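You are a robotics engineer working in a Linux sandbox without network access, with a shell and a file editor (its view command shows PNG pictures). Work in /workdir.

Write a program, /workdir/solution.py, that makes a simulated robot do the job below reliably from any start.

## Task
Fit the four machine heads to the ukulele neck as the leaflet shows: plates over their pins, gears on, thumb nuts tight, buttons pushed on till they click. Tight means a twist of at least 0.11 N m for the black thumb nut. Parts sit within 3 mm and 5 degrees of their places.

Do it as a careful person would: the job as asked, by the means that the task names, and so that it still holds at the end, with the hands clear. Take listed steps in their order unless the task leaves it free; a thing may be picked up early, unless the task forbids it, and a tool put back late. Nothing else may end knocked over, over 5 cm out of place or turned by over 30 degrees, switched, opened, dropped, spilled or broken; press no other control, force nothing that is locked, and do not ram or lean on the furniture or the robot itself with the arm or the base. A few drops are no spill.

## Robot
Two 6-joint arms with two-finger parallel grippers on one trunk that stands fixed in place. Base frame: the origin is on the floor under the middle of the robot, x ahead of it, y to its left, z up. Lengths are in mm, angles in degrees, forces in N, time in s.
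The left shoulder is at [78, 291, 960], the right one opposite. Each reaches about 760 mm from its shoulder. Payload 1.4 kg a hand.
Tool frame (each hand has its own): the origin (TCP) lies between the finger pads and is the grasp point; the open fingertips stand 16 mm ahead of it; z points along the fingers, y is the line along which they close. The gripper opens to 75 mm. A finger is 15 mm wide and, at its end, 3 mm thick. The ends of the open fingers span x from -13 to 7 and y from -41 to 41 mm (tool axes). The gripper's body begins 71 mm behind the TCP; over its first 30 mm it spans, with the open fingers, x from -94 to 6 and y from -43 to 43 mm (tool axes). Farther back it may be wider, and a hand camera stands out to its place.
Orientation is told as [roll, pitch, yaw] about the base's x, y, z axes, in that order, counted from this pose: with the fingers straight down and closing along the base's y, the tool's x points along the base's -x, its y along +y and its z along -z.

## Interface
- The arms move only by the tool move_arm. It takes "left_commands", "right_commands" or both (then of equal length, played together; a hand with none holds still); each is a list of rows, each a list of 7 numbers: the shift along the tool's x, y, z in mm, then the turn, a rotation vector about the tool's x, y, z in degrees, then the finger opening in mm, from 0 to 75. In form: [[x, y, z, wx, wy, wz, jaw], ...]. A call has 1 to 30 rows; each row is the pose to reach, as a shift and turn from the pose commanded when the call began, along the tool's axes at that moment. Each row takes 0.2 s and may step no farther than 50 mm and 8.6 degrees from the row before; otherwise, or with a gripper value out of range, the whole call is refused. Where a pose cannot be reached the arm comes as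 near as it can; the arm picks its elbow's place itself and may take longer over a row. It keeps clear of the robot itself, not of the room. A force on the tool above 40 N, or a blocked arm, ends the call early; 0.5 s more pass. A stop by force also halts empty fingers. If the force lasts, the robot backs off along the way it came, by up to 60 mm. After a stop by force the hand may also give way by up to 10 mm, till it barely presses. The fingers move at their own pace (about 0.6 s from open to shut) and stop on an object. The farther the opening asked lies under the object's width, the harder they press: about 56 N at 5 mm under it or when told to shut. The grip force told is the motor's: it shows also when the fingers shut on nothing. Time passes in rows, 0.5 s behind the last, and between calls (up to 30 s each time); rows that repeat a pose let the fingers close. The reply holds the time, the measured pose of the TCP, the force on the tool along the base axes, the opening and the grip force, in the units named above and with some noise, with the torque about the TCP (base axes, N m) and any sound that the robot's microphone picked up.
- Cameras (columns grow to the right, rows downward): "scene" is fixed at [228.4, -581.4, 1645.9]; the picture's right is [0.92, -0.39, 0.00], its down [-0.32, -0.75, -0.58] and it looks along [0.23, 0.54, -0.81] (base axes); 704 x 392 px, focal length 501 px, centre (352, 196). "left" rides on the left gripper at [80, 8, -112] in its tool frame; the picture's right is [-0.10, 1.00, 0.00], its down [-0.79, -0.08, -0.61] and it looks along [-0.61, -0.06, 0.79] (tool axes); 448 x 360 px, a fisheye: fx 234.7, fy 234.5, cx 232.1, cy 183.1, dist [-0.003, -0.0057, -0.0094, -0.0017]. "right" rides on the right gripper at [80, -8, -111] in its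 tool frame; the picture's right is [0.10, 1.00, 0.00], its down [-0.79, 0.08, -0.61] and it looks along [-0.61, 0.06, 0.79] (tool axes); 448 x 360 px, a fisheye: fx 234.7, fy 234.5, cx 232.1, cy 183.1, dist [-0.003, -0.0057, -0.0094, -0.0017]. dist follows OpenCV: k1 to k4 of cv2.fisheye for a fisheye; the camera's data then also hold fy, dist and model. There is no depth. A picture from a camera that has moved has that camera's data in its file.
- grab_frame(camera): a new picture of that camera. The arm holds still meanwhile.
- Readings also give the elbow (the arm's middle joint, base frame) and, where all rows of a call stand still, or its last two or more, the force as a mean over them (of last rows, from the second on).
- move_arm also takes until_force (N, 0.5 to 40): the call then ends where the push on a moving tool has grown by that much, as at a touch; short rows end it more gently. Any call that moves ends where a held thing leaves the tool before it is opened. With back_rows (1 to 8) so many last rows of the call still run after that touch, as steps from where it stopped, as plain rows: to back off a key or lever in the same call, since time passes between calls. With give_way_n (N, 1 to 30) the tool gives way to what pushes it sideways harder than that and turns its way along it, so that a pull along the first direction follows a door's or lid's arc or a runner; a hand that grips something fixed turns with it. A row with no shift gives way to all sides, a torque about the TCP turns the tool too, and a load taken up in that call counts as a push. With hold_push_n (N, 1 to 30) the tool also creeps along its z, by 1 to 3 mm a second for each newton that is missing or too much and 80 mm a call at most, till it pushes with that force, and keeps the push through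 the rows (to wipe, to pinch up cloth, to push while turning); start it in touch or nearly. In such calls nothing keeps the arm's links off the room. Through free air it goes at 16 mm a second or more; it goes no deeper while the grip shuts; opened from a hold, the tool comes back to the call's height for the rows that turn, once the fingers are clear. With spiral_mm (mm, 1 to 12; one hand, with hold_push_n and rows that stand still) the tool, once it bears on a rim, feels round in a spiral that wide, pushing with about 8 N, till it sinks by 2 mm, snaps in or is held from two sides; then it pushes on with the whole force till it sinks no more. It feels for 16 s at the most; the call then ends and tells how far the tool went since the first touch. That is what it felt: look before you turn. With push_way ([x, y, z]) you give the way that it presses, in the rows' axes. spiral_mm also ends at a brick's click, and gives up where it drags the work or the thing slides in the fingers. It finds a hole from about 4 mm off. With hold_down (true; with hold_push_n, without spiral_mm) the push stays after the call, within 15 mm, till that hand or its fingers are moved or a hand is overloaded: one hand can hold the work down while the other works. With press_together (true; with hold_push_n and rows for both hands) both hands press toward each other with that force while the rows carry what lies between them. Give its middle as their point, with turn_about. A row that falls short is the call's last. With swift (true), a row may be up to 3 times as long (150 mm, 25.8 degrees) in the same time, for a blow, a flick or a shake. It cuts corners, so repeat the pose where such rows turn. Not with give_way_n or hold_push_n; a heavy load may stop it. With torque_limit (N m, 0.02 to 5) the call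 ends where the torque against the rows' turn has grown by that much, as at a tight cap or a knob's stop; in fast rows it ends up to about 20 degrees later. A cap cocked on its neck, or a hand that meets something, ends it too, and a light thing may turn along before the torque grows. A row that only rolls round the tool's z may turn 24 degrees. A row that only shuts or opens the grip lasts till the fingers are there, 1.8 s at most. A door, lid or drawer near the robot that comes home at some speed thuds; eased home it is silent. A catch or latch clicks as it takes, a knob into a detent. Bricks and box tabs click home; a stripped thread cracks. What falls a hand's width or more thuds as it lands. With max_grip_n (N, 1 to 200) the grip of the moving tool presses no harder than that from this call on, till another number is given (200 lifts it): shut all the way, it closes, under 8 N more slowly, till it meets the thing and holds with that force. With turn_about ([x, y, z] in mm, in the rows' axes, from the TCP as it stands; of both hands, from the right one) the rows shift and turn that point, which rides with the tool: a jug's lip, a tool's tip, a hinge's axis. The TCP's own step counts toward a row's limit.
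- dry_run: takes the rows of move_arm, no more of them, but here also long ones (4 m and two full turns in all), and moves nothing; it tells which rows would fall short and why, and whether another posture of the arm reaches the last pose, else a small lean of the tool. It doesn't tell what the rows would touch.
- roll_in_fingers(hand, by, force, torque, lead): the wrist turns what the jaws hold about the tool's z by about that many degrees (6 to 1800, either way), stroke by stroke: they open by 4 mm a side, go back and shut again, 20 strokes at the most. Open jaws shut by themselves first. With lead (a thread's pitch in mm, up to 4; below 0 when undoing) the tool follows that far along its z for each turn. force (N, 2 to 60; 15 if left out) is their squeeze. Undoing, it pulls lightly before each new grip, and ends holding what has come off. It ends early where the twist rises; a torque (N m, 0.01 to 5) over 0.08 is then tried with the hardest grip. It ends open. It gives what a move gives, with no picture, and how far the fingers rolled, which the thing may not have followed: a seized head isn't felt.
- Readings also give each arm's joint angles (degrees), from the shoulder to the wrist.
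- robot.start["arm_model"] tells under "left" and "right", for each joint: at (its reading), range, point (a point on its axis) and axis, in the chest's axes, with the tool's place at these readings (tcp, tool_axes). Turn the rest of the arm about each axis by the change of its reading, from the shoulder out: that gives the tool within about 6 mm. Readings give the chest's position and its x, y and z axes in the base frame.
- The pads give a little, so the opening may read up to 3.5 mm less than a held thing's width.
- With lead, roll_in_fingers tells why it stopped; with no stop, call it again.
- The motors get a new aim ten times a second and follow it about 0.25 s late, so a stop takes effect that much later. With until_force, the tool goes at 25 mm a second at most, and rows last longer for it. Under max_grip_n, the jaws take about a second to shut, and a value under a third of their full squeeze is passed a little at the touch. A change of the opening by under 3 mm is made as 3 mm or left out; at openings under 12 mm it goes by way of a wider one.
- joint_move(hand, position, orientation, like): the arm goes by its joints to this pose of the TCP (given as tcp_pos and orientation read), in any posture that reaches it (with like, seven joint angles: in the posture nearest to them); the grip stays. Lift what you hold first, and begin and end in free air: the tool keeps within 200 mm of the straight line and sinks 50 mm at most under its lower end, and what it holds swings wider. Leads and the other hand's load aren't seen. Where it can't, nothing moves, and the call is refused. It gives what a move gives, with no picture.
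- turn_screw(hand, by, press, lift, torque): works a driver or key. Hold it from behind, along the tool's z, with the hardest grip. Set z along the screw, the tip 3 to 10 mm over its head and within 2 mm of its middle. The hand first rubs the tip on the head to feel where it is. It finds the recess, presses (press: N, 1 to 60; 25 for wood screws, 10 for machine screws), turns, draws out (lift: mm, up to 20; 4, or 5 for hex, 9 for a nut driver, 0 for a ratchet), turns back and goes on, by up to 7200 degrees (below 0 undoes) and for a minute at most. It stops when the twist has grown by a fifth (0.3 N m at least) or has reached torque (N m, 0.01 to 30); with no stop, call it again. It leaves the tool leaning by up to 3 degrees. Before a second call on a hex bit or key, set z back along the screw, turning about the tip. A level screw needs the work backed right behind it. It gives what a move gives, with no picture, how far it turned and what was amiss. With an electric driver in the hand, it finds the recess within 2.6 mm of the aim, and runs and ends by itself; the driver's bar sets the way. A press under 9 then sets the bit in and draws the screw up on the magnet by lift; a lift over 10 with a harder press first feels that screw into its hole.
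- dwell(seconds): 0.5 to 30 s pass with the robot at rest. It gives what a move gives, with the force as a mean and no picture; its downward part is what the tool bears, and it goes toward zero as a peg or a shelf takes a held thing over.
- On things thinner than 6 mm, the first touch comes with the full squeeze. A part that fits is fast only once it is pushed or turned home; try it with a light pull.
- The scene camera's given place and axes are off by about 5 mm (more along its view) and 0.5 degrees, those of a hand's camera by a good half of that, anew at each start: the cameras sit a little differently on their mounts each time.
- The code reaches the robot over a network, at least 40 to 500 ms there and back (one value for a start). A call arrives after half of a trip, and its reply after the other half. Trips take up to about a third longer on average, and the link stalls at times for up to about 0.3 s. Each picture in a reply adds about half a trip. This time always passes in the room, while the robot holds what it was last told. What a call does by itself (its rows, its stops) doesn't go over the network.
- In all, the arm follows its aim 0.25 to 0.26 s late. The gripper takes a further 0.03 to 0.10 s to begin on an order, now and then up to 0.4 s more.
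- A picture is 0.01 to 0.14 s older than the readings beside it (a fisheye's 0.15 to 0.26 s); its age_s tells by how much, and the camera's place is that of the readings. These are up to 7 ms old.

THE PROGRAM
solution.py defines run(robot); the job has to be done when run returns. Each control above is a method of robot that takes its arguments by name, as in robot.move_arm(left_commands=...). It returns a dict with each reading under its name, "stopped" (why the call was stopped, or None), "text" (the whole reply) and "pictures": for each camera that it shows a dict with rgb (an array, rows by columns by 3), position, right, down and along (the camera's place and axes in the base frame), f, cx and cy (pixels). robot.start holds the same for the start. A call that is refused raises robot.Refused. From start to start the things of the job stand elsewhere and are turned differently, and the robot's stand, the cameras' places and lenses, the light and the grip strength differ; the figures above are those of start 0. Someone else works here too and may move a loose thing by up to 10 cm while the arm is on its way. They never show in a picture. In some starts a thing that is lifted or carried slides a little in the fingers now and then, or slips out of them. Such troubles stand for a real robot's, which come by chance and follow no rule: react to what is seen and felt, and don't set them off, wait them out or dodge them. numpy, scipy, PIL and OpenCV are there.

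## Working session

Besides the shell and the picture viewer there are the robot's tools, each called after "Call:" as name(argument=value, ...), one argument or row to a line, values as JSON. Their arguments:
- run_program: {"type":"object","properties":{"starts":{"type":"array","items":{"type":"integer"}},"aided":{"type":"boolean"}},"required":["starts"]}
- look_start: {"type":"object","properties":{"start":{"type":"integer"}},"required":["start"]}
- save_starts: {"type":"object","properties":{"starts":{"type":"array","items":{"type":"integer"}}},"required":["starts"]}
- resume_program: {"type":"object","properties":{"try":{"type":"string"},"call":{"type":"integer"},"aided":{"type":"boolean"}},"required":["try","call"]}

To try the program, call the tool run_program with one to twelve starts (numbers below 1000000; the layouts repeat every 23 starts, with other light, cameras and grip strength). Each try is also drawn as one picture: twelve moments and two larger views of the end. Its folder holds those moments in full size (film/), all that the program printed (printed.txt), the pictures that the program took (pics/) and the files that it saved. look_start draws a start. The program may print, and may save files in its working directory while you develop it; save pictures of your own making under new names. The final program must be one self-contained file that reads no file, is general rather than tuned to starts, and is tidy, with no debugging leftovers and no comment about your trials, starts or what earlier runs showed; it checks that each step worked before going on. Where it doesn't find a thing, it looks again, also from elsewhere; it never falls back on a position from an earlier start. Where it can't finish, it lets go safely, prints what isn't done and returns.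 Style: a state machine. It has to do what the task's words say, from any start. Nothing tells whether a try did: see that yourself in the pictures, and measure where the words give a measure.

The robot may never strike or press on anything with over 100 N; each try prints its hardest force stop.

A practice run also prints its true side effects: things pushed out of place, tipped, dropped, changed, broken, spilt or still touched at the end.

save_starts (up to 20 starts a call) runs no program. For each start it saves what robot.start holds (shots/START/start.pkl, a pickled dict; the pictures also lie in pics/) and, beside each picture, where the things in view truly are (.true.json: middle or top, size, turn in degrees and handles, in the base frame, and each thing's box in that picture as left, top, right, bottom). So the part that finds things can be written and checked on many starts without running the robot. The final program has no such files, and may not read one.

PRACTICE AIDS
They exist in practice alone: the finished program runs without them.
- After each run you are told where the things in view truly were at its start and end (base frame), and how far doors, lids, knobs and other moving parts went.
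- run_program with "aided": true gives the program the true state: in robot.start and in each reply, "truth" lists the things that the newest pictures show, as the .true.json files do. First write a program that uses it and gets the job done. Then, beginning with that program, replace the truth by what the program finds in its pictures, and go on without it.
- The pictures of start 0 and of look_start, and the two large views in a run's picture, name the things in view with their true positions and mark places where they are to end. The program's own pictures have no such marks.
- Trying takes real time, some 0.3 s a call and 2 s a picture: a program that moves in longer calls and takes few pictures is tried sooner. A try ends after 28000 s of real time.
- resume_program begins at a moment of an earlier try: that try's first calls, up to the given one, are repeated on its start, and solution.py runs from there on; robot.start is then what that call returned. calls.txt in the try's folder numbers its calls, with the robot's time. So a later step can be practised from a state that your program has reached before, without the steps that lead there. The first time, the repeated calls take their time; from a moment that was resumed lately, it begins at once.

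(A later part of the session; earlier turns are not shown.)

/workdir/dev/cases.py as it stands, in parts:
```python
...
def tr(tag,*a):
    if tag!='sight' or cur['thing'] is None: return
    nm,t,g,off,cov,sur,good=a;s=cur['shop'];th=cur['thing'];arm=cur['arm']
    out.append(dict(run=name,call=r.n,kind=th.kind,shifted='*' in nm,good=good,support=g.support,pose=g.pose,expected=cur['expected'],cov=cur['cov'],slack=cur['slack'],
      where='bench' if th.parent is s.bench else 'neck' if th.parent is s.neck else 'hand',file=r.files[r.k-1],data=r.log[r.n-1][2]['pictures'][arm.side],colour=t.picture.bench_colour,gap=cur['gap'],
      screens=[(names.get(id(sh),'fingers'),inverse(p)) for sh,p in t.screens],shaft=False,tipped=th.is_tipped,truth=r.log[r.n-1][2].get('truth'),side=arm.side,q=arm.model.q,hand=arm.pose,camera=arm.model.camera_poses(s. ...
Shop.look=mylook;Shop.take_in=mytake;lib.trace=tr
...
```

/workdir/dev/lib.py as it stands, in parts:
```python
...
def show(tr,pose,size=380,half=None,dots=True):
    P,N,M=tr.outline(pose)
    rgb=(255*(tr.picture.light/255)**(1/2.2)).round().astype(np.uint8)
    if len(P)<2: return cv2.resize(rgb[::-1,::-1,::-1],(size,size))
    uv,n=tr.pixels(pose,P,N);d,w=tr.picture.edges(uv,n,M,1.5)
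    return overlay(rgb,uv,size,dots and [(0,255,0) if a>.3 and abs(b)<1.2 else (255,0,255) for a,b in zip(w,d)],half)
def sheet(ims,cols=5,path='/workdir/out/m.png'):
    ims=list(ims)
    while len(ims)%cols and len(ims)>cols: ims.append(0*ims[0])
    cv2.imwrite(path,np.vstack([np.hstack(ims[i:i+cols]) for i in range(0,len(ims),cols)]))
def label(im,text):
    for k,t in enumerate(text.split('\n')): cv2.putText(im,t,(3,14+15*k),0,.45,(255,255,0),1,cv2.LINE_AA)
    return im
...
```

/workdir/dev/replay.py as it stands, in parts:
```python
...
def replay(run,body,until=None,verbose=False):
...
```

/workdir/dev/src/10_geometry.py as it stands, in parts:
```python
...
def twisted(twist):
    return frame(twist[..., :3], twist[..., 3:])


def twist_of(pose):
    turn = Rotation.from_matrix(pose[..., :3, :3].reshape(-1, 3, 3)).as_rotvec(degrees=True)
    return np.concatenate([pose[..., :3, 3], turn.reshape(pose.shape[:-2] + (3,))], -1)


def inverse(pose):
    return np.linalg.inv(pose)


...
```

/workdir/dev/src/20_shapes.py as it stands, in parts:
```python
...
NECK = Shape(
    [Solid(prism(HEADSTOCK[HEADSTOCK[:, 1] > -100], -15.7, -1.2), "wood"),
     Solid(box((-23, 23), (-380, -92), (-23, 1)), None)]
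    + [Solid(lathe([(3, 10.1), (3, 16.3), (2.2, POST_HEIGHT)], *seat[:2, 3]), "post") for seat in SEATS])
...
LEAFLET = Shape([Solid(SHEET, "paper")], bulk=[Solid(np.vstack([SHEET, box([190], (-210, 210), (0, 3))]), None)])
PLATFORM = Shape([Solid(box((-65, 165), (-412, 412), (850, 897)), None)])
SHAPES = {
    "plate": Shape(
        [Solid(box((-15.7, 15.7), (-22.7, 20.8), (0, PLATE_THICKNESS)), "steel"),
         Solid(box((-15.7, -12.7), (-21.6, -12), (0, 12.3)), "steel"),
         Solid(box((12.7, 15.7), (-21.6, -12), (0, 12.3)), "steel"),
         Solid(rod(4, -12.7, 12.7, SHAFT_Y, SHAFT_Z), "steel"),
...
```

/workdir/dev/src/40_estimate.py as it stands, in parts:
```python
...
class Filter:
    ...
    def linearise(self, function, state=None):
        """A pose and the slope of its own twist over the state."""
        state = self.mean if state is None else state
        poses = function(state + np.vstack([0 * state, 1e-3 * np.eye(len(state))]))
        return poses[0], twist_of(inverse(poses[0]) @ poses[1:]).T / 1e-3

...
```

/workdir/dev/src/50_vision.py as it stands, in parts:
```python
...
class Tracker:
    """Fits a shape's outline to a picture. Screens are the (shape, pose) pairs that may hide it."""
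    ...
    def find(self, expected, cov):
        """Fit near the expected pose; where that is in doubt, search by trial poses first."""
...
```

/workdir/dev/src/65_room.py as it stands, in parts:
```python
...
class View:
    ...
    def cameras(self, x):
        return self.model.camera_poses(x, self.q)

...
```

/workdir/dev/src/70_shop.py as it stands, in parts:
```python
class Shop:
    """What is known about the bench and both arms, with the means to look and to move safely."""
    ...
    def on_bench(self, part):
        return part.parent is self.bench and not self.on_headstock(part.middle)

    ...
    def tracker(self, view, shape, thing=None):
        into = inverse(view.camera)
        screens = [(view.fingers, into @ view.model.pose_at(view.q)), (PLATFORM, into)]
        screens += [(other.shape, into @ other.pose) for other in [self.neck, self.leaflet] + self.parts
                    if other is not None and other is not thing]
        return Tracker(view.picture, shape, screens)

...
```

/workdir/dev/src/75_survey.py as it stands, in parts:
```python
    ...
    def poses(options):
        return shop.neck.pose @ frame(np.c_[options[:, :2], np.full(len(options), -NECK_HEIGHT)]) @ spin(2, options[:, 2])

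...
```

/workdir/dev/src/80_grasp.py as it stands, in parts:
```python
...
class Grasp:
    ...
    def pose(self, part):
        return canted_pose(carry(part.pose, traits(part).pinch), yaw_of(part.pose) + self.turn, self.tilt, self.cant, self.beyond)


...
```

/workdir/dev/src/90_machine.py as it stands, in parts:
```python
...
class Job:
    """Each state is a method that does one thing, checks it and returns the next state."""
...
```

```bash
cd /workdir && cat > dev/t21.py <<'E'
"sightings of lying gears with top-face and whole-shape models"
from replay import *
run=sys.argv[1];until=int(sys.argv[2]);want=set(map(int,sys.argv[3:]))
r,T=replay(run,lambda r:Job(r).run(),until)
ims=[];done=set()
for t in T:
    if t[1]=='sight' and t[2].startswith('gear') and t[0] in want and t[0] not in done:
        n,_,kind,tr,s,off,cov,sur,good=t;done.add(n)
        exp=s.pose@inverse(twisted(off))
        eye=inverse(exp)[:3,3];el=np.degrees(np.arcsin(eye[2]/np.linalg.norm(eye)))
        ims.append(label(show(tr,s.pose,250,45),f'{n} top el{el:.0f} s{s.support:.2f} n{s.count:.0f}\n{off[:3].round(1)}'))
        tr2=Tracker(tr.picture,SHAPES['gear'],tr.screens) if hasattr(tr,'screens') else None
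        s2=tr2.find(exp,cov+np.diag(np.square([3,3,0,0,0,0])));o2=twist_of(inverse(exp)@s2.pose)
        ims.append(label(show(tr2,s2.pose,250,45),f'whole s{s2.support:.2f} n{s2.count:.0f}\n{o2[:3].round(1)}'))
sheet(ims,6)
E
cat dev/src/50_vision.py; SOL=034_start32 timeout 560 python3 dev/t21.py 034_start32 500 251 253 275 277 283 285 347 355 357 371 380 382 425 432 448 450 469 488
```

```text
# -------------------------------------------------------------------------------------- vision

def colour_features(rgb):
    """Redness, yellowness and brightness, as logarithms."""
    logs = np.log(rgb + 4)
    return np.stack([logs[..., 0] - logs[..., 1], logs[..., 1] - logs[..., 2], logs[..., 1]], -1)


def likeness(material, colour):
    """How much a colour, told relative to the bench's, looks like a material: 0 to 1."""
    red, yellow, bright = colour[..., 0], colour[..., 1], colour[..., 2]
    if material == "bench":
        return (ramp(red, -0.1, -0.05) * ramp(red, 0.15, 0.08) * ramp(yellow, -0.15, -0.07)
                * ramp(yellow, 0.28, 0.16) * ramp(bright, -1.35, -0.95))
    if material == "wood":
        return ramp(red, 0.1, 0.26) * ramp(yellow, 0.45, 0.3) * ramp(bright, -2.1, -1.6)
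    if material == "brass":
        return ramp(yellow, 0.15, 0.38) * ramp(bright, -1.7, -1.2) * ramp(red, 0.36, 0.26)
    if material == "black":
        return ramp(bright, -0.75, -1.25) * ramp(red, 0.3, 0.2)
    pale = ramp(yellow, -0.05, -0.15) * ramp(red, 0.1, 0.0)
    return pale * ramp(bright, -0.8, -0.4) if material == "ivory" else pale


def boundary(material, inner, outer):
    """How much a pair of colours looks like the edge of a material: 0 to 1."""
    def gained(name):
        return likeness(name, inner) - likeness(name, outer)

    darker = outer[..., 2] - inner[..., 2]
    if material == "post":
        return ramp(outer[..., 0] - inner[..., 0], 0.05, 0.2) * likeness("wood", outer)
    if material == "wood":
        plain = likeness("wood", inner) * np.maximum(1 - likeness("wood", outer), ramp(inner[..., 0] - outer[..., 0], 0.07, 0.17))
        return np.maximum(plain, 0.5 * likeness("bench", outer) * ramp(outer[..., 1] - inner[..., 1], 0.08, 0.16))
    if material == "finger":
        return ramp(inner[..., 2], -0.3, -0.6) * np.maximum(ramp(darker, 0.15, 0.5), -gained("wood"))
    if material == "paper":
        brighter = 0.7 * ramp(-darker, 0.05, 0.25) * likeness("ivory", inner)
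        return np.maximum(brighter, likeness("bench", outer) * likeness("steel", inner))
    if material == "steel":
        on_grey = 0.6 * likeness("steel", outer) * ramp(np.abs(darker), 0.08, 0.3)
        return np.maximum.reduce([gained("steel"), -gained("bench"), -gained("wood"), on_grey])
    if material == "black":
        return np.maximum(gained("black"), likeness("black", inner) * ramp(darker, 0.15, 0.5))
    if material in ("gloss", "face"):
        change = ramp(np.linalg.norm((inner - outer) * (2, 2, 1), axis=-1), 0.05, 0.25)
        glare = ramp(inner[..., 2], 0.4, 0.6) * ramp(darker, -0.1, -0.3)
        return change * (ramp(inner[..., 0], 0.16, 0.08) if material == "gloss" else np.maximum(likeness("brass", inner), glare))
    if material == "ivory":
        return np.maximum(gained("ivory"), 0.7 * likeness("ivory", inner) * ramp(np.abs(darker), 0.05, 0.2))
    return np.maximum(gained(material), 0)


def sample(image, pixels):
    shape = pixels.shape[:-1]
    pixels = pixels.reshape(-1, 2).astype(np.float32)
    rows = np.pad(pixels, ((0, 256 - len(pixels) % 256), (0, 0))).reshape(-1, 256, 2)
    values = cv2.remap(image, rows, None, cv2.INTER_LINEAR, borderMode=cv2.BORDER_REPLICATE)
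    return values.reshape(-1, *image.shape[2:])[:len(pixels)].reshape(shape + image.shape[2:])


class Picture:
    """One picture of a hand's fisheye camera."""

    def __init__(self, data, bench_colour, leeway=np.inf):
        self.focus = np.array([data["f"], data["fy"]])
        self.centre = np.array([data["cx"], data["cy"]])
        self.bend = np.array([*data["dist"][::-1], 1])
        rgb = np.asarray(data["rgb"], np.float32)
        self.size = np.array(rgb.shape[1::-1])
        self.light = 255 * (rgb / 255) ** 2.2
        colour = colour_features(cv2.GaussianBlur(rgb, (0, 0), 0.7))
        found = self.commonest(colour[:240:2, ::2].reshape(-1, 3), bench_colour)
        self.bench_colour = np.clip(found, bench_colour - leeway, bench_colour + leeway)
        self.colour = (colour - self.bench_colour).astype(np.float32)

    @staticmethod
    def commonest(colours, guess):
        for width in (0.1, 0.07, 0.05, 0.04):
            near = (np.abs(colours - guess) < (width, 1.4 * width, 0.8)).all(1)
            if near.sum() < 1200:
                break
            guess = np.median(colours[near], axis=0)
        return guess

    def project(self, points):
        radius = np.hypot(points[..., 0], points[..., 1]) + 1e-9
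        angle = np.minimum(np.arctan2(radius, points[..., 2]), 1.35)
        return self.centre + self.focus * points[..., :2] * (angle * np.polyval(self.bend, angle ** 2) / radius)[..., None]

    def rays(self, pixels):
        offsets = (pixels - self.centre) / self.focus
        radius = angle = np.linalg.norm(offsets, axis=-1, keepdims=True) + 1e-9
        for _ in range(6):
            angle = radius / np.polyval(self.bend, angle ** 2)
        return np.concatenate([offsets * np.sin(angle) / radius, np.cos(angle)], -1)

    def shows(self, pixels):
        """Inside the lens's circle and above the gripper's body."""
        return ((pixels > 4).all(-1) & (pixels[..., 0] < self.size[0] - 5) & (pixels[..., 1] < self.centre[1] + 55)
                & (np.linalg.norm(pixels - self.centre, axis=-1) < 0.94 * self.focus[0]))

    def edges(self, pixels, normals, materials, reach):
        """Along each normal, the distance to the best edge of that material, and its weight."""
        steps = span(reach + 3, 0.5)
        lines = pixels[:, None] + normals[:, None] * steps[:, None]
        across = (normals[:, ::-1] * (1, -1))[:, None]
        light = sum(sample(self.light, lines + k * across) for k in (-1, 0, 1)) / 3
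        slope = np.linalg.norm(light[:, 7:-3] - light[:, 3:-7], axis=2)
        rgb = 255 * (light / 255) ** (1 / 2.2)
        contrast = np.linalg.norm(rgb[:, 7:-3] - rgb[:, 3:-7], axis=2)
        colour = colour_features(rgb) - self.bench_colour
        fits = np.zeros_like(slope)
        for material in set(materials):
            rows = materials == material
            fits[rows] = boundary(material, colour[rows, :-10], colour[rows, 10:])
        steps = steps[5:-5]
        peaks = (slope[:, 1:-1] >= slope[:, :-2]) & (slope[:, 1:-1] > slope[:, 2:])
        merit = peaks * (np.sqrt(contrast) * fits * np.exp(-0.5 * (steps / reach) ** 2))[:, 1:-1]
        rows, best = np.arange(len(pixels)), merit.argmax(1) + 1
        before, top, after = (slope[rows, best + k] for k in (-1, 0, 1))
        distances = steps[best] + np.clip(0.25 * (before - after) / np.minimum(before - 2 * top + after, -1e-6), -0.5, 0.5)
        return distances, (merit.max(1) > 0) * fits[rows, best] * ramp(contrast[rows, best], 0, 20)


@dataclass
class Sighting:
    """A shape's pose in the camera's frame, what the edges say about it and how many of them agree."""
    pose: np.ndarray
    information: np.ndarray
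    pull: np.ndarray
    support: float
    count: int
    snugness: float = 0.0


class Tracker:
    """Fits a shape's outline to a picture. Screens are the (shape, pose) pairs that may hide it."""

    FLOOR = np.diag(np.square([0.12, 0.12, 0.12, 0.12, 0.12, 0.12]))
    BLOOM = 0.25  # how much too wide or narrow an outline may seem, in pixels
    SIZE_DOUBT = 0.25

    def __init__(self, picture, shape, screens):
        self.picture, self.shape = picture, shape
        self.screens = [(screen, inverse(pose)) for screen, pose in screens]

    def outline(self, pose):
        """The visible outline: points, normals and materials."""
        eye = inverse(pose)[:3, 3]
        step = max(np.linalg.norm(eye) / self.picture.focus[0] * 2.5, self.shape.radius / 90)
        points, normals, materials = self.shape.outline(eye, step)
        beside = carry(pose, points + normals * step / 2)
        shown = self.picture.shows(self.picture.project(beside))
        for screen, into in self.screens:
            shown &= ~screen.hides(into[:3, 3], carry(into, beside - 3.5 * unit(beside)), 1.0)
        return points[shown], normals[shown], materials[shown]

    def pixels(self, pose, points, normals):
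        pixels = self.picture.project(carry(pose, points))
        return pixels, unit(self.picture.project(carry(pose, points + 0.1 * normals)) - pixels)

    def scores(self, pose, twists, width=2.5):
        """How well the outline at a pose, moved by each twist, lies between the right colours."""
        points, normals, materials = self.outline(pose)
        if len(points) < 8:
            return np.zeros(len(twists))
        pixels, outward = self.pixels(pose @ twisted(twists), points, normals)
        inner, outer = (sample(self.picture.colour, pixels + way * width * outward) for way in (-1, 1))
        total = sum(boundary(material, inner[:, materials == material], outer[:, materials == material]).sum(1)
                    for material in set(materials))
        return total / len(points)

    def sparse_scores(self, pose, twists):
        """Like scores, for far-flung twists of a big flat shape: sums up what shows of its outline."""
        points, normals, materials = self.shape.outline(inverse(pose)[:3, 3], 25)
        pixels, outward = self.pixels(pose @ twisted(twists), points, normals)
        inner, outer = (sample(self.picture.colour, pixels + way * 4 * outward) for way in (-1, 1))
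        return (boundary(materials[0], inner, outer) * self.picture.shows(pixels)).sum(1)

    def find(self, expected, cov):
        """Fit near the expected pose; where that is in doubt, search by trial poses first."""
        random = np.random.default_rng(0)
        points = self.outline(expected)[0][::4]
        if len(points) < 2:
            return self.fit(expected, expected, cov)
        pose, spread, size = expected, cov, self.picture.focus[0] * self.shape.radius / np.linalg.norm(expected[:3, 3])
        for _ in range(4):
            twists = random.multivariate_normal(np.zeros(6), 1.5 * spread, 500, check_valid="ignore")
            moves = self.picture.project(carry(pose @ twisted(twists[:40]), points)) - self.picture.project(carry(pose, points))
            blur = np.sqrt(np.mean(moves ** 2))
            if blur < 1.8:
                break
            best = twists[np.argsort(-self.scores(pose, twists, np.clip(blur / 2, 2, max(2, min(size / 5, 9)))))[:20]]
            pose, spread = pose @ twisted((best[0] + np.median(best, axis=0)) / 2), np.cov(best.T) * 0.7 + 0.02 * spread
        return self.fit(pose, expected, cov, (5, 3, 2, 1.5) if blur > 1 or pose is not expected else (3, 2, 1.5))

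    def fit(self, pose, expected, cov, reaches=(5, 3, 2, 1.5)):
        """Starting from a pose, balance the edges against the expected pose and its covariance."""
        sighting = Sighting(pose, np.zeros((6, 6)), np.zeros(6), 0.0, 0)
        nudges = twisted(0.01 * np.eye(6))
        for reach in reaches:
            points, normals, materials = self.outline(pose)
            if len(points) < 8:
                return Sighting(pose, np.zeros((6, 6)), np.zeros(6), 0.0, len(points))
            pixels, outward = self.pixels(pose, points, normals)
            distances, weights = self.picture.edges(pixels, outward, materials, reach)
            slopes = ((self.picture.project(carry(pose @ nudges, points)) - pixels) * outward).sum(-1).T / 0.01
            slopes = np.c_[slopes, np.ones(len(points))]
            off, step = twist_of(inverse(expected) @ pose), np.zeros(7)
            for _ in range(4):
                misses = slopes @ step - distances
                trust = weights / (1 + (misses / (0.35 * reach)) ** 2) / 0.6 ** 2
                normal = slopes.T @ (slopes * trust[:, None])
                normal[6, 6] += 1 / self.BLOOM ** 2
                pull = -slopes.T @ (trust * distances)
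                share = normal[:6, 6] / normal[6, 6]
                information = normal[:6, :6] - np.outer(share, normal[6, :6])
                reduced = pull[:6] - share * pull[6]
                step[:6] = np.linalg.solve(np.eye(6) + cov @ information, -off - cov @ reduced)
                step[6] = -(pull[6] + normal[6, :6] @ step[:6]) / normal[6, 6]
            pose = pose @ twisted(step[:6])
            ray = np.r_[inverse(pose)[:3, 3], 0, 0, 0] * self.SIZE_DOUBT / self.shape.radius
            soften = inverse(np.eye(6) + information @ (self.FLOOR + np.outer(ray, ray)))
            misses = np.where(weights > 0.3, np.abs(slopes @ step - distances), 9)
            support = (misses < 1.2).sum() / max(((misses < 1.2) | (materials != "post")).sum(), 1)
            sighting = Sighting(pose, soften @ information, soften @ (reduced + information @ step[:6]),
                                support, len(points), np.exp(-(misses / 0.6) ** 2).mean())
        return sighting
approach: no hand can take the thumb nut
put_on: the brass gear misses its post
pick: the fingers did not close on the brass gear
pick: the fingers did not close on the brass gear
slide_out: the fingertip finds no brass gear
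slide_out: the brass gear has not come along
slide_out: the brass gear has not come along
replay: end 500
```

View /workdir/out/m.png

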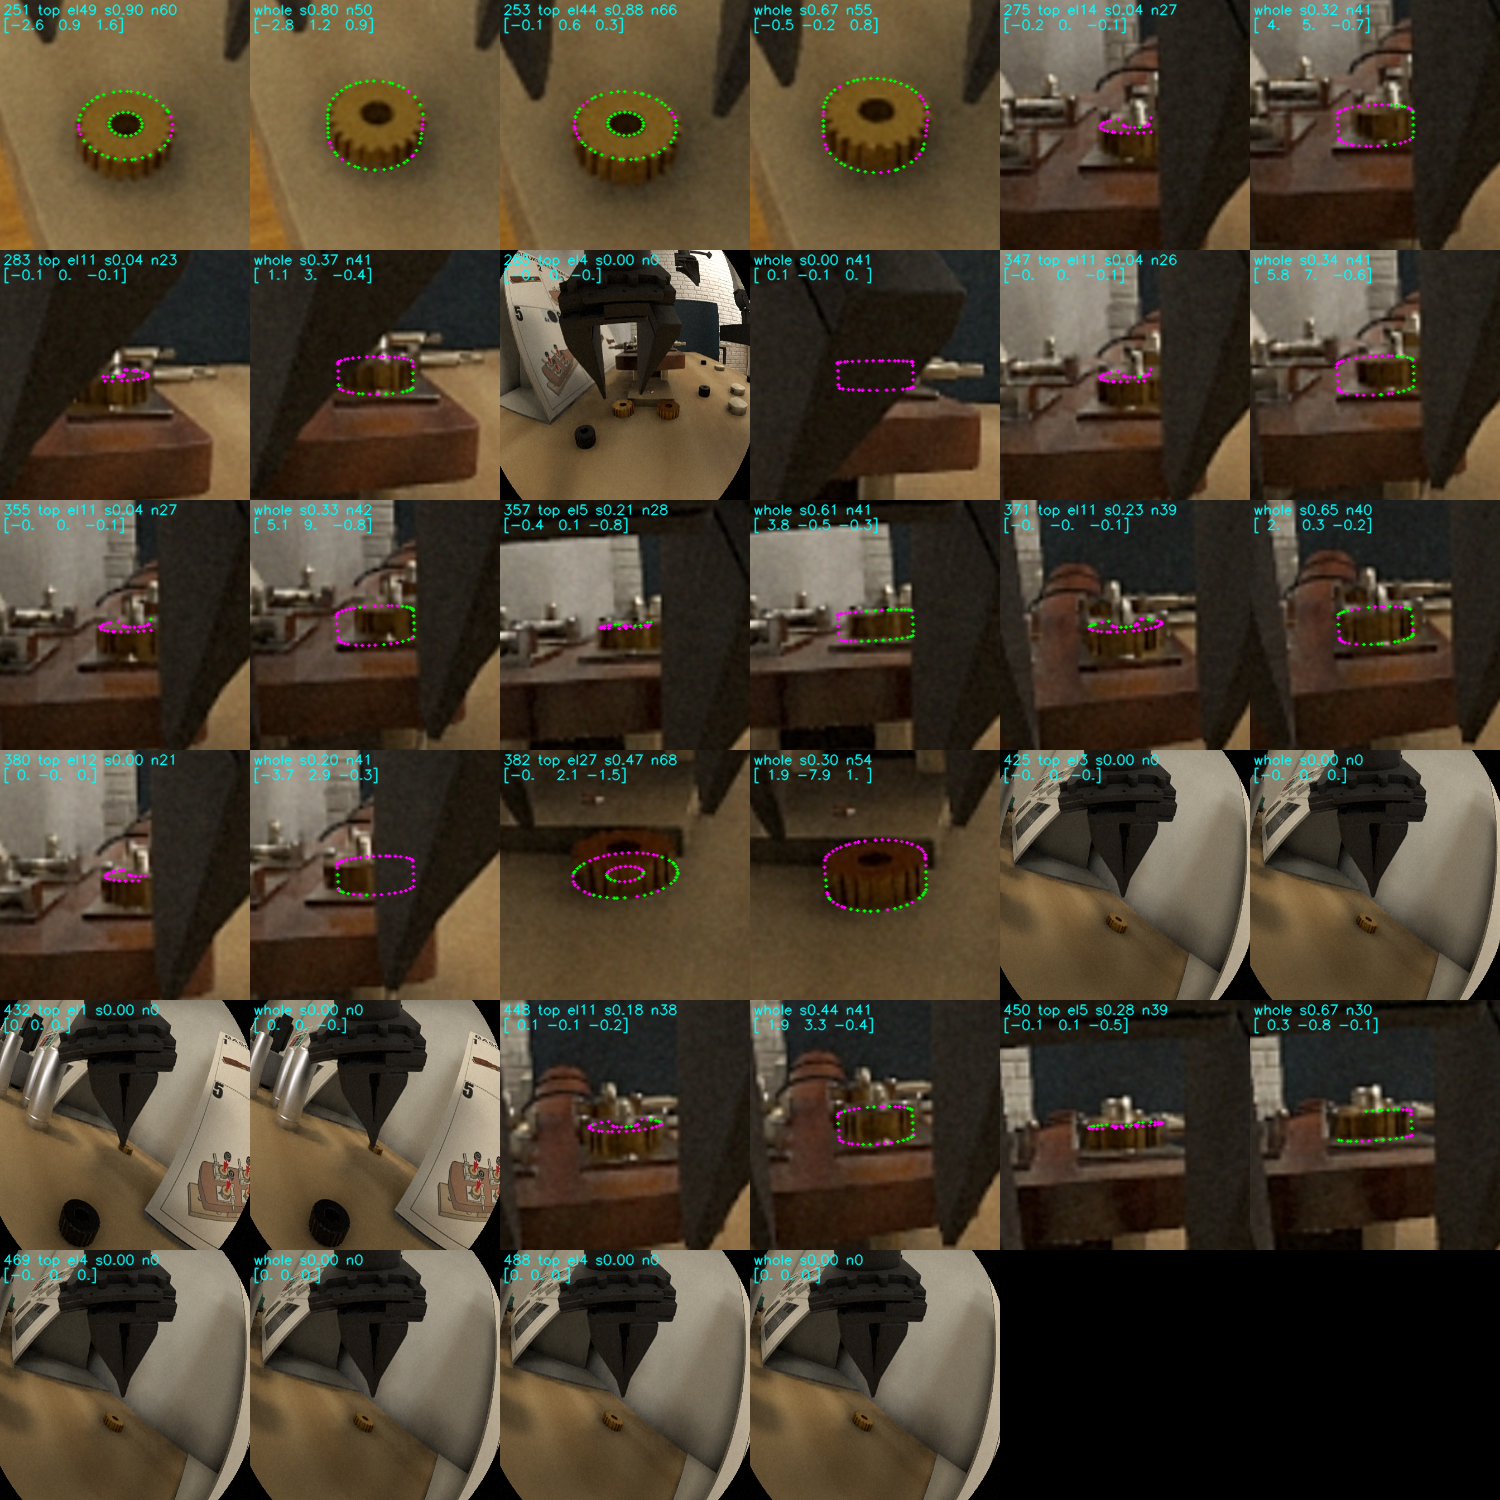

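```bash
cd /workdir && cat dev/src/73_parts.py
```

```text
# ------------------------------------------------------------------------------- finding parts

@dataclass
class Find:
    """A loose part that the pictures show."""
    kind: str
    shape: Shape
    pose: np.ndarray
    support: float = 0.0
    snugness: float = 0.0

    @property
    def middle(self):
        return carry(self.pose, self.shape.middle)


# For each kind: the radius that it fills on the bench and the ring round it that it leaves free.
BLOBS = {"plate": (14, 30, 36), "gear": (9, 16, 21), "nut": (7, 14, 19), "button": (10, 18, 23)}


def blobs(shop, views, kind, centre, reach, level):
    """Places at a level where the views have a patch of this kind's colour and size, best first."""
    steps = span(reach + 40, 2.0)
    cells = grid(centre[0] + steps, centre[1] + steps, [level + (2 if kind == "plate" else 5)])
    total, count = np.zeros((2, len(cells)), np.float32)
    for view in views:
        near = np.flatnonzero(np.linalg.norm(cells - view.camera[:3, 3], axis=1) < 600)
        colour, shown = view.colours(cells[near])
        weight = shown * unscreened(shop, view.camera[:3, 3], cells[near]) * (300 / np.linalg.norm(cells[near] - view.camera[:3, 3], axis=1)) ** 4
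        if kind == "plate":
            total[near] += weight * (1 - likeness("bench", colour)) * (1 - likeness("wood", colour)) * ramp(colour[:, 1], 0.08, -0.02)
        else:
            total[near] += weight * likeness(SHAPES[kind].solids[0].material, colour)
        count[near] += weight
    share, seen = ((value / (count + 0.01)).reshape(len(steps), -1) for value in (total, count))
    inner, low, high = BLOBS[kind]
    radii = np.linalg.norm(grid(span(high, 2.0), span(high, 2.0)), axis=1).reshape(len(span(high, 2.0)), -1)
    disc, ring = ((mask / mask.sum()).astype(np.float32) for mask in (radii <= inner, (radii >= low) & (radii <= high)))
    merit = cv2.filter2D(share, -1, disc) / np.maximum(cv2.filter2D(seen, -1, disc), 0.8) - cv2.filter2D(share, -1, ring)
    peaks = np.flatnonzero((merit > 0.3) & (merit == cv2.dilate(merit, np.ones((inner + 1, inner + 1), np.uint8))))
    peaks = peaks[np.abs(cells[peaks, :2] - centre[:2]).max(1) <= reach]
    return cells[peaks[np.argsort(-merit.ravel()[peaks])]]


def likely_places(shop, views, kind, centre, reach):
    """Where a part of a kind may lie: on the bench round a place, or fallen on the headstock."""
    low = blobs(shop, views, kind, centre, reach, shop.bench.pose[2, 3])
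    behind_leaflet = box_distance(carry(inverse(shop.leaflet.pose), low)[:, :2], (0, -210), (999, 210)) < 0
    over_top = shop.heights.at(shop.heights.spread(~shop.heights.top), low) < 25
    taken, high = [part.middle for part in shop.parts if part.kind == kind and part.parent is shop.neck], []
    for level in (2, 12):
        for place in blobs(shop, views, kind, shop.neck.pose[:3, 3], 100, shop.neck.pose[2, 3] + level):
            if shop.on_headstock(place) and all(np.linalg.norm((place - other)[:2]) > 11 for other in taken + high):
                high.append(place)
    return [*low[(shop.beside_neck(low) > -4) & over_top & ~behind_leaflet][:14], *high[:5]]


def fit_lying(trackers, poses, turns):
    """The pose on the bench, near one of those given, that suits the pictures best, and its sightings."""
    shifts = np.pad(grid(span(5, 1.7), span(5, 1.7)), ((0, 0), (0, 4)))
    cov, fits = np.diag(np.square([2.5, 2.5, 0.5, 0.1, 0.1, 8 * turns])), []
    for pose in best_trials(trackers[:2], poses, shifts)[:5]:
        sightings = [(tracker.fit(into @ pose, into @ pose, cov, (3, 2, 1.5)), into) for tracker, into in trackers]
        sightings = [(sighting, twist_of(inverse(into @ pose) @ sighting.pose)) for sighting, into in sightings if sighting.count >= 12]
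        if sightings:
            twist = np.average([twist for _, twist in sightings], axis=0, weights=[sighting.count ** 2 for sighting, _ in sightings])
            fits.append((pose @ twisted(twist * (1, 1, 0, 0, 0, 1)), [sighting for sighting, _ in sightings]))
    return fits


def fit_perched(trackers, poses, turns):
    """Like fit_lying on the headstock, where a part may lean and lie high. Only all pictures together tell its depth."""
    shifts = np.pad(grid(span(9, 3), span(9, 3), (0, 4, 8, 12, 16)), ((0, 0), (0, 3)))
    random, fits = np.random.default_rng(0), []
    for pose in best_trials(trackers, poses, shifts)[:2]:
        spread = np.diag(np.square([2.5, 2.5, 3, 12, 12, 10 * turns]))
        for _ in range(4):
            twists = random.multivariate_normal(np.zeros(6), spread, 300, check_valid="ignore")
            best = twists[np.argsort(-sum(tracker.scores(into @ pose, twists) for tracker, into in trackers))[:20]]
            pose, spread = pose @ twisted(best.mean(0)), np.cov(best.T) + 0.1 * spread
        cov = np.diag(np.square([0.8, 0.8, 0.8, 3, 3, 3 * turns]))
        for _ in range(2):
            sightings = [tracker.fit(into @ pose, into @ pose, cov, (3, 2, 1.5)) for tracker, into in trackers]
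            pull = sum(sighting.information @ twist_of(inverse(into @ pose) @ sighting.pose) - sighting.pull
                       for sighting, (_, into) in zip(sightings, trackers))
            pose = pose @ twisted(np.linalg.solve(np.eye(6) + cov @ sum(sighting.information for sighting in sightings), cov @ pull))
        fits.append((pose, sightings))
    return fits


def best_trials(trackers, poses, shifts):
    """Each pose moved by the shift that suits the pictures best, the best pose first."""
    merits = np.array([sum(tracker.scores(into @ pose, shifts, 2.0) for tracker, into in trackers) for pose in poses])
    return (poses @ twisted(shifts[merits.argmax(1)]))[np.argsort(-merits.max(1))]


def identify(shop, views, kind, place, shape):
    """Fit a shape with its origin near a place, in the nearest views that show it."""
    known, perched = shop.part_at(place, kind), shop.on_headstock(place)
    views = sorted((view for view in views if view.colours(place[None])[1][0] and (view.anchored or not perched)), key=lambda view: (
        not unscreened(shop, view.camera[:3, 3], place[None] + (0, 0, 2))[0], np.linalg.norm(view.camera[:3, 3] - place)))
    trackers = [(shop.tracker(view, shape, known), inverse(view.camera)) for view in views[:4]]
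    yaws = np.arange(0, 180, 15) if shape is TIPPED_SHAPES.get(kind) else np.arange(0, 360, 360 if KINDS[kind].is_round else 10)
    poses = flat(*place[:2], (shop.neck if perched else shop.bench).pose[2, 3]) @ spin(2, yaws)
    finds = [Find(kind, shape, flat(*place))]
    for pose, sightings in (fit_perched if perched else fit_lying)(trackers, poses, len(yaws) > 1) if trackers else []:
        if perched and shop.overlap(shape, pose) > 3:
            continue
        marks = [(sighting.support, sighting.snugness) for sighting in sightings]
        finds.append(Find(kind, shape, pose, *np.average(marks, axis=0, weights=[sighting.count ** 2 + 1 for sighting in sightings])))
    return max(finds, key=lambda find: find.snugness)


def appraise(shop, views, kind, place, was_tipped=False):
    """Like identify. What has newly come to a place may lie on its side; what a taller cap fits better is no nut."""
    find = identify(shop, views, kind, place, SHAPES[kind])
    is_new = shop.on_headstock(place) or shop.heights.at(shop.heights.bare, place)
    if was_tipped or kind in TIPPED_SHAPES and find.support < 0.9 and is_new:
        tipped = identify(shop, views, kind, place, TIPPED_SHAPES[kind])
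        if tipped.snugness > find.snugness + (-0.08 if was_tipped else 0.08) and tipped.support > 0.6:
            find = tipped
    if kind == "nut" and not shop.on_headstock(place) and identify(shop, views, kind, place, TALL_CAP).snugness > find.snugness:
        find.support *= 0.33
    return find


def detect(shop, views, kinds, centre, reach):
    """The parts that the views show round a place, the surest first, no two in one spot."""
    finds = [appraise(shop, views, kind, place) for kind in kinds for place in likely_places(shop, views, kind, centre, reach)]
    kept = []
    for find in sorted(finds, key=lambda find: -find.support):
        apart = all(np.linalg.norm(find.middle - other.middle) > (16 if find.kind == other.kind == "nut" else 22) for other in kept)
        if apart and find.support > (0.6 if shop.on_headstock(find.middle) else 0.3):
            kept.append(find)
    return kept
```

```bash
cd /workdir && cat dev/cases.py; ls out/cases | head -30; cat > dev/t21.py <<'E'
"collect sightings of lying gears: python3 dev/t21.py RUN"
from replay import *
run=sys.argv[1]
out=[]
orig=Shop.measure
def m(shop,view,thing,*a,**k):
    if thing.kind=='gear' and thing.parent is shop.bench and not getattr(thing,'is_tipped',False) and shop.on_bench(thing):
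        f=lambda x: inverse(view.cameras(x))@thing.poses(x)
        exp,sl=shop.belief.linearise(f);tr=shop.tracker(view,thing.shape,thing)
        rgb=(255*(view.picture.light/255)**(1/2.2)).round().astype(np.uint8)
        names={id(s):n for n,s in dict(SHAPES,NECK=NECK,LEAFLET=LEAFLET,PLATFORM=PLATFORM).items()}
        out.append(dict(run=run,n=shop.robot.n,exp=exp,cov=sl@shop.belief.cov@sl.T,rgb=rgb,colour=view.picture.bench_colour,
            data=dict(f=view.picture.focus[0],fy=view.picture.focus[1],cx=view.picture.centre[0],cy=view.picture.centre[1],dist=list(view.picture.bend[:-1][::-1])),
            gap=shop.arms[0 if view.model is shop.arms[0].model else 1].gap,screens=[(names.get(id(s),'fingers'),inverse(p)) for k_,(s,p) in enumerate(tr.screens) if id(s) in names or k_==0]))
    return orig(shop,view,thing,*a,**k)
Shop.measure=m
r,T=replay(run,lambda r:Job(r).run())
os.makedirs('out/gears',exist_ok=True)
pickle.dump(out,open(f'out/gears/{run}.pkl','wb'));print(run,len(out))
E
ls runs | tail -32 | tr '\n' ' '; (for r in 034_start32 034_start64 034_start161 034_start60 $(ls runs | grep -E '^(031|029|028)_'); do echo $r; done | xargs -P2 -I{} sh -c 'SOL={} nice python3 dev/t21.py {} 2>&1 | tail -1' > out/t21.txt 2>&1 &) ; sleep 240; cat out/t21.txt
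```

```text
"SOL=RUN python3 dev/cases.py  -> out/cases/RUN.pkl with every sighting of the run, replayed with its own program"
from replay import *
name=os.environ['SOL'];out=[];names={id(NECK):'NECK',id(LEAFLET):'LEAFLET',id(PLATFORM):'PLATFORM',**{id(v):k for k,v in SHAPES.items()}}
r=Replay(name);lib.note=lambda *a:None
look=Shop.look;take=Shop.take_in;cur={}
def mylook(s,arm):
    cur.update(arm=arm,gap=arm.gap);return look(s,arm)
def mytake(s,tracker,thing,support,count,slack,function):
    e,sl=s.belief.linearise(function);cur.update(expected=e,cov=sl@s.belief.cov@sl.T,slack=slack,thing=thing,shop=s);return take(s,tracker,thing,support,count,slack,function)
def tr(tag,*a):
    if tag!='sight' or cur['thing'] is None: return
    nm,t,g,off,cov,sur,good=a;s=cur['shop'];th=cur['thing'];arm=cur['arm']
    out.append(dict(run=name,call=r.n,kind=th.kind,shifted='*' in nm,good=good,support=g.support,pose=g.pose,expected=cur['expected'],cov=cur['cov'],slack=cur['slack'],
      where='bench' if th.parent is s.bench else 'neck' if th.parent is s.neck else 'hand',file=r.files[r.k-1],data=r.log[r.n-1][2]['pictures'][arm.side],colour=t.picture.bench_colour,gap=cur['gap'],
      screens=[(names.get(id(sh),'fingers'),inverse(p)) for sh,p in t.screens],shaft=False,tipped=th.is_tipped,truth=r.log[r.n-1][2].get('truth'),side=arm.side,q=arm.model.q,hand=arm.pose,camera=arm.model.camera_poses(s.belief.mean,arm.model.q),neck=s.neck.pose,held=arm.held and arm.held.kind,hold=arm.hold))
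Shop.look=mylook;Shop.take_in=mytake;lib.trace=tr
try: lib.run(r)
except End as e: print('replay',e,r.n,len(r.log))
os.makedirs('out/cases',exist_ok=True);pickle.dump(out,open(f'out/cases/{name}.pkl','wb'));print(name,len(out))
021_start0.pkl
021_start14.pkl
021_start16.pkl
021_start5.pkl
027_start13.pkl
027_start2.pkl
027_start6.pkl
028_start25.pkl
028_start29.pkl
028_start30.pkl
028_start33.pkl
029_start23.pkl
029_start31.pkl
029_start37.pkl
029_start41.pkl
030_start46.pkl
027_start0 027_start13 027_start2 027_start6 028_start25 028_start29 028_start30 028_start33 029_start23 029_start31 029_start37 029_start41 030_start46 030_start51 030_start56 030_start58 031_start28 031_start35 031_start43 031_start54 032_start66 032_start74 032_start89 032_start97 033_start115 033_start138 033_start69 033_start92 034_start161 034_start32 034_start60 034_start64 034_start64 8
```

```bash
cd /workdir && cat dev/src/88_button.py; for r in runs/0{28,29,31,34}_*; do grep -H -E "button\*" $r/notes.txt | cut -c6-170; done | head -40
```

```text
# ------------------------------------------------------------------------ pushing the buttons on

class ButtonPusher:
    """Finds the shaft with the held button's socket and pushes the button home."""

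    MOUTH = -9.3  # how far from its home the button meets the shaft's end
    PUSHES = (13, 18, 24)

    def __init__(self, shop, arm, plate):
        self.shop, self.arm, self.plate, self.button = shop, arm, plate, arm.held

    @property
    def home(self):
        return button_home(self.shop, self.plate)

    @property
    def off(self):
        return offset(self.shop, self.button, self.home)

    @property
    def socket(self):
        return carry(self.button.seen_from(self.arm.model), (13.5, 0, 4.5))

    def along(self, force):
        return force * (self.shop.neck.pose @ self.home)[:3, 0]

    def hand(self, depth):
        return hand_for(self.arm, self.shop.neck.pose @ self.home @ flat(depth, 0))

    def go(self, depth, force=0):
        self.arm.glide(self.hand(depth), self.socket, self.along(force))
        note("BUTTON", depth, force, self.off, self.arm.force)  # dev
        return self.off

    def sight(self):
        self.shop.measure(check_hold(self.shop, self.arm), self.plate)
        note("SHAFT", twist_of(self.plate.seen_from(self.shop.neck)), self.off)  # dev

    def slant(self, attempt):
        """The way to tip the button, which changes from try to try, and as much lean as the arm allows."""
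        axes = (self.shop.neck.pose @ self.home)[:3, :3]
        corners = np.roll(grid([0], (0.6, -0.6), (0.8, -0.8)), -attempt, axis=0) @ axes.T
        for lean, tipping in itertools.product((7, 4, 0), corners):
            hands = np.array([leaned(self.hand(self.MOUTH + depth), self.socket, axes[:, 0], tipping, lean) for depth in (-4, 8)])
            if self.arm.linkage.spare(self.arm.model.joints_for(hands)).min() > 1.5:
                return tipping, lean
        raise Trouble("the shaft is beyond the arm's reach")

    def offer(self, attempt):
        """Set the socket askew on a corner of the shaft's end and coax it on."""
        arm, ahead = self.arm, self.along(1)
        tipping, lean = self.slant(attempt)

        def beside(depth):
            return frame(-1.4 * tipping) @ self.hand(depth)

        arm.glide(leaned(beside(self.MOUTH - 4), self.socket, ahead, tipping, lean), self.socket)
        for depth in self.MOUTH + np.array([4, 8]):
            arm.glide(leaned(beside(depth), self.socket, ahead, tipping, lean), self.socket)
            lag = ahead @ (carry(beside(depth), self.socket) - carry(arm.pose, self.socket))
            note("askew", lean, depth, lag, arm.force)  # dev
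            if lag > 2:
                break
        arm.coax(beside(depth - lag + 1.5), self.socket, 1.2 * ahead, 1.2 * tipping, lean, False)
        note("OFFER", attempt, self.off, arm.force)  # dev
        return self.off[0] > self.MOUTH + 2.5 and np.abs(self.off[1:3]).max() < 4 and self.is_captive()

    def is_captive(self):
        """Whether the shaft keeps the button from following the hand sideways."""
        hand, axes, places = self.arm.pose, (self.shop.neck.pose @ self.home)[:3, :3], []
        for way in (1, -1):
            self.arm.glide(frame(axes @ (1, 5 * way, 3 * way)) @ hand, self.socket)
            places.append(self.off[1:3])
        note("captive", places[0] - places[1])  # dev
        return np.linalg.norm(places[0] - places[1]) < 5

    def withdraw(self):
        """Back straight off the shaft, or away from beside it."""
        arm = self.arm
        arm.glide(frame(self.along(self.MOUTH - 6 - self.off[0])) @ arm.pose, self.socket)

    def enter(self):
        for attempt in range(8):
            self.sight()
            if self.offer(attempt):
                return
            self.withdraw()
        raise Trouble("the button's socket does not find the shaft")

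    def push(self):
        """Push in ever harder pulses until it clicks; without a click, try it with a light pull."""
        arm = self.arm
        self.go(-2, 2)
        for force in self.PUSHES:
            q = arm.model.joints_for(self.hand(self.off[0]))
            strain = arm.strain(q, self.socket, self.along(force))
            rising = np.linspace(0, 1, int(np.abs(strain).max() / 5) + 3)
            rows = list(q + np.outer(np.r_[rising, 1, 1, 1, rising[:0:-1], 2 / force], strain))
            arm.send(arm.between(rows[:1]) + rows[1:])
            note("PUSH", force, self.off, arm.reply.get("heard"), arm.reply["stopped"])  # dev
            if any(sound in str(arm.reply.get("heard")) for sound in ("snap", "click")):
                return
        depth = self.off[0]
        if self.go(depth - 3, -2.5)[0] < depth - 3:
            raise Trouble("the button has not clicked")


def button_home(shop, plate):
    seat = plate.seen_from(shop.neck)
    return flat(*seat[:2, 3], 0, yaw_of(seat)) @ frame(KINDS["button"].home)
028_start25/notes.txt:[800 t=2223]   see button* ok sup 1.00 n 60 sur 2.2 [-2.71  2.13  1.    0.01  6.2  -3.78]
028_start25/notes.txt:[801 t=2223]   see button* ok sup 1.00 n 60 sur 2.2 [-2.74  2.08  0.99 -0.32  6.11 -3.2 ]
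028_start25/notes.txt:[811 t=2246]   see button* ok sup 1.00 n 60 sur 2.1 [-2.66  2.24  0.62 -0.44  5.3  -4.13]
028_start25/notes.txt:[812 t=2246]   see button* ok sup 0.98 n 60 sur 2.2 [-2.63  2.18  0.58 -0.27  5.45 -4.4 ]
028_start25/notes.txt:[822 t=2270]   see button* ok sup 1.00 n 60 sur 2.1 [-2.54  2.25  0.73 -0.3   5.04 -4.09]
028_start25/notes.txt:[823 t=2270]   see button* ok sup 1.00 n 60 sur 2.0 [-2.33  2.35  0.58  1.54  5.08 -2.87]
028_start25/notes.txt:[833 t=2293]   see button* ok sup 1.00 n 60 sur 2.3 [-2.69  2.41  0.52  0.25  5.   -5.22]
028_start25/notes.txt:[834 t=2293]   see button* ok sup 1.00 n 60 sur 2.2 [-2.61  2.51  0.52  1.46  5.24 -3.22]
028_start25/notes.txt:[844 t=2316]   see button* ok sup 1.00 n 60 sur 2.1 [-2.52  2.49  0.49  0.62  4.58 -3.61]
028_start25/notes.txt:[845 t=2316]   see button* ok sup 1.00 n 60 sur 2.0 [-2.41  2.51  0.43  0.95  4.67 -2.98]
028_start25/notes.txt:[855 t=2341]   see button* ok sup 1.00 n 60 sur 2.1 [-2.5   2.49  0.69 -0.05  5.11 -4.09]
028_start25/notes.txt:[856 t=2341]   see button* ok sup 1.00 n 60 sur 2.2 [-2.54  2.42  0.73 -0.42  5.44 -3.98]
028_start25/notes.txt:[866 t=2365]   see button* ok sup 0.97 n 61 sur 1.9 [-2.77  2.35  0.61 -0.22  3.39 -2.58]
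028_start25/notes.txt:[867 t=2365]   see button* ok sup 1.00 n 61 sur 2.1 [-2.83  2.28  0.67 -0.67  3.69 -4.42]
028_start25/notes.txt:[877 t=2388]   see button* ok sup 1.00 n 61 sur 2.1 [-2.88  2.53  0.52  0.6   4.21 -3.06]
028_start25/notes.txt:[878 t=2388]   see button* ok sup 0.98 n 61 sur 2.3 [-2.98  2.49  0.66 -0.44  4.5  -5.07]
028_start30/notes.txt:[729 t=2175]   see button* ok sup 0.98 n 61 sur 1.7 [-2.07  0.16  1.96 -0.48  6.48 -0.63]
028_start30/notes.txt:[730 t=2175]   see button* ok sup 1.00 n 61 sur 1.7 [-1.96  0.04  1.98 -2.22  5.71 -3.45]
028_start33/notes.txt:[772 t=2191]   see button* ok sup 1.00 n 61 sur 1.7 [-2.33  0.33  1.63  0.79  6.46  0.08]
028_start33/notes.txt:[773 t=2191]   see button* ok sup 1.00 n 61 sur 1.7 [-2.29  0.28  1.62  0.55  6.44 -0.34]
028_start33/notes.txt:[808 t=2281]   see button* ok sup 1.00 n 59 sur 1.5 [-1.45 -0.18  1.24 -0.25  6.74 -1.24]
028_start33/notes.txt:[809 t=2281]   see button* ok sup 1.00 n 59 sur 1.5 [-1.3  -0.12  1.11 -0.22  6.88 -1.39]
029_start23/notes.txt:[844 t=2392]   see button* ok sup 0.98 n 60 sur 1.5 [-1.89 -0.03  1.22  0.9   6.    0.55]
029_start23/notes.txt:[870 t=2462]   see button* ok sup 1.00 n 62 sur 1.2 [-1.47  0.13  0.84 -0.06  4.92 -0.91]
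029_start37/notes.txt:[795 t=2323]   see button* ok sup 1.00 n 62 sur 1.5 [-1.35 -0.61  1.67 -0.96  6.31 -0.55]
029_start41/notes.txt:[865 t=2304]   see button* ok sup 0.98 n 61 sur 1.5 [-1.8  -0.31  1.68  0.86  5.65  1.84]
029_start41/notes.txt:[919 t=2447]   see button* ok sup 0.98 n 58 sur 1.2 [ 1.53 -0.29  1.52 -1.04 -4.35 -0.21]
034_start60/notes.txt:[727 t=2068]   see button* ok sup 0.87 n 45 sur 3.9 [  1.61  -0.64   4.35   2.83 -18.6  -12.01]
```

```bash
cd /workdir && n=$(grep -n "TROUBLE the socket" runs/034_start161/notes.txt | head -1 | cut -d: -f1); sed -n "$((n-62)),$((n+2))p" runs/034_start161/notes.txt | cut -c1-190; grep -n TROUBLE runs/034_start161/notes.txt
```

```text
1649:[970 t=3217] TROUBLE the button's socket does not find the shaft
1775:[1041 t=3459] TROUBLE the button's socket does not find the shaftsed: invalid option -- '6'
Usage: sed [OPTION]... {script-only-if-no-other-script} [input-file]...

  -n, --quiet, --silent
                 suppress automatic printing of pattern space
      --debug
                 annotate program execution
  -e script, --expression=script
                 add the script to the commands to be executed
  -f script-file, --file=script-file
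                 add the contents of script-file to the commands to be executed
  --follow-symlinks
                 follow symlinks when processing in place
  -i[SUFFIX], --in-place[=SUFFIX]
                 edit files in place (makes backup if SUFFIX supplied)
  -l N, --line-length=N
                 specify the desired line-wrap length for the 'l' command
  --posix
                 disable all GNU extensions.
  -E, -r, --regexp-extended
                 use extended regular expressions in the script
                 (for portability use POSIX -E).
  -s, --separate
                 consider files as separate rather than as a single,
                 continuous long stream.
      --sandbox
                 operate in sandbox mode (disable e/r/w commands).
  -u, --unbuffered
                 load minimal amounts of data from the input files and flush
                 the output buffers more often
  -z, --null-data
                 separate lines by NUL characters
      --help     display this help and exit
      --version  output version information and exit

If no -e, --expression, -f, or --file option is given, then the first
non-option argument is taken as the sed script to interpret.  All
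remaining arguments are names of input files; if no input files are
specified, then the standard input is read.

GNU sed home page: <https://www.gnu.org/software/sed/>.
General help using GNU software: <https://www.gnu.org/gethelp/>.
```

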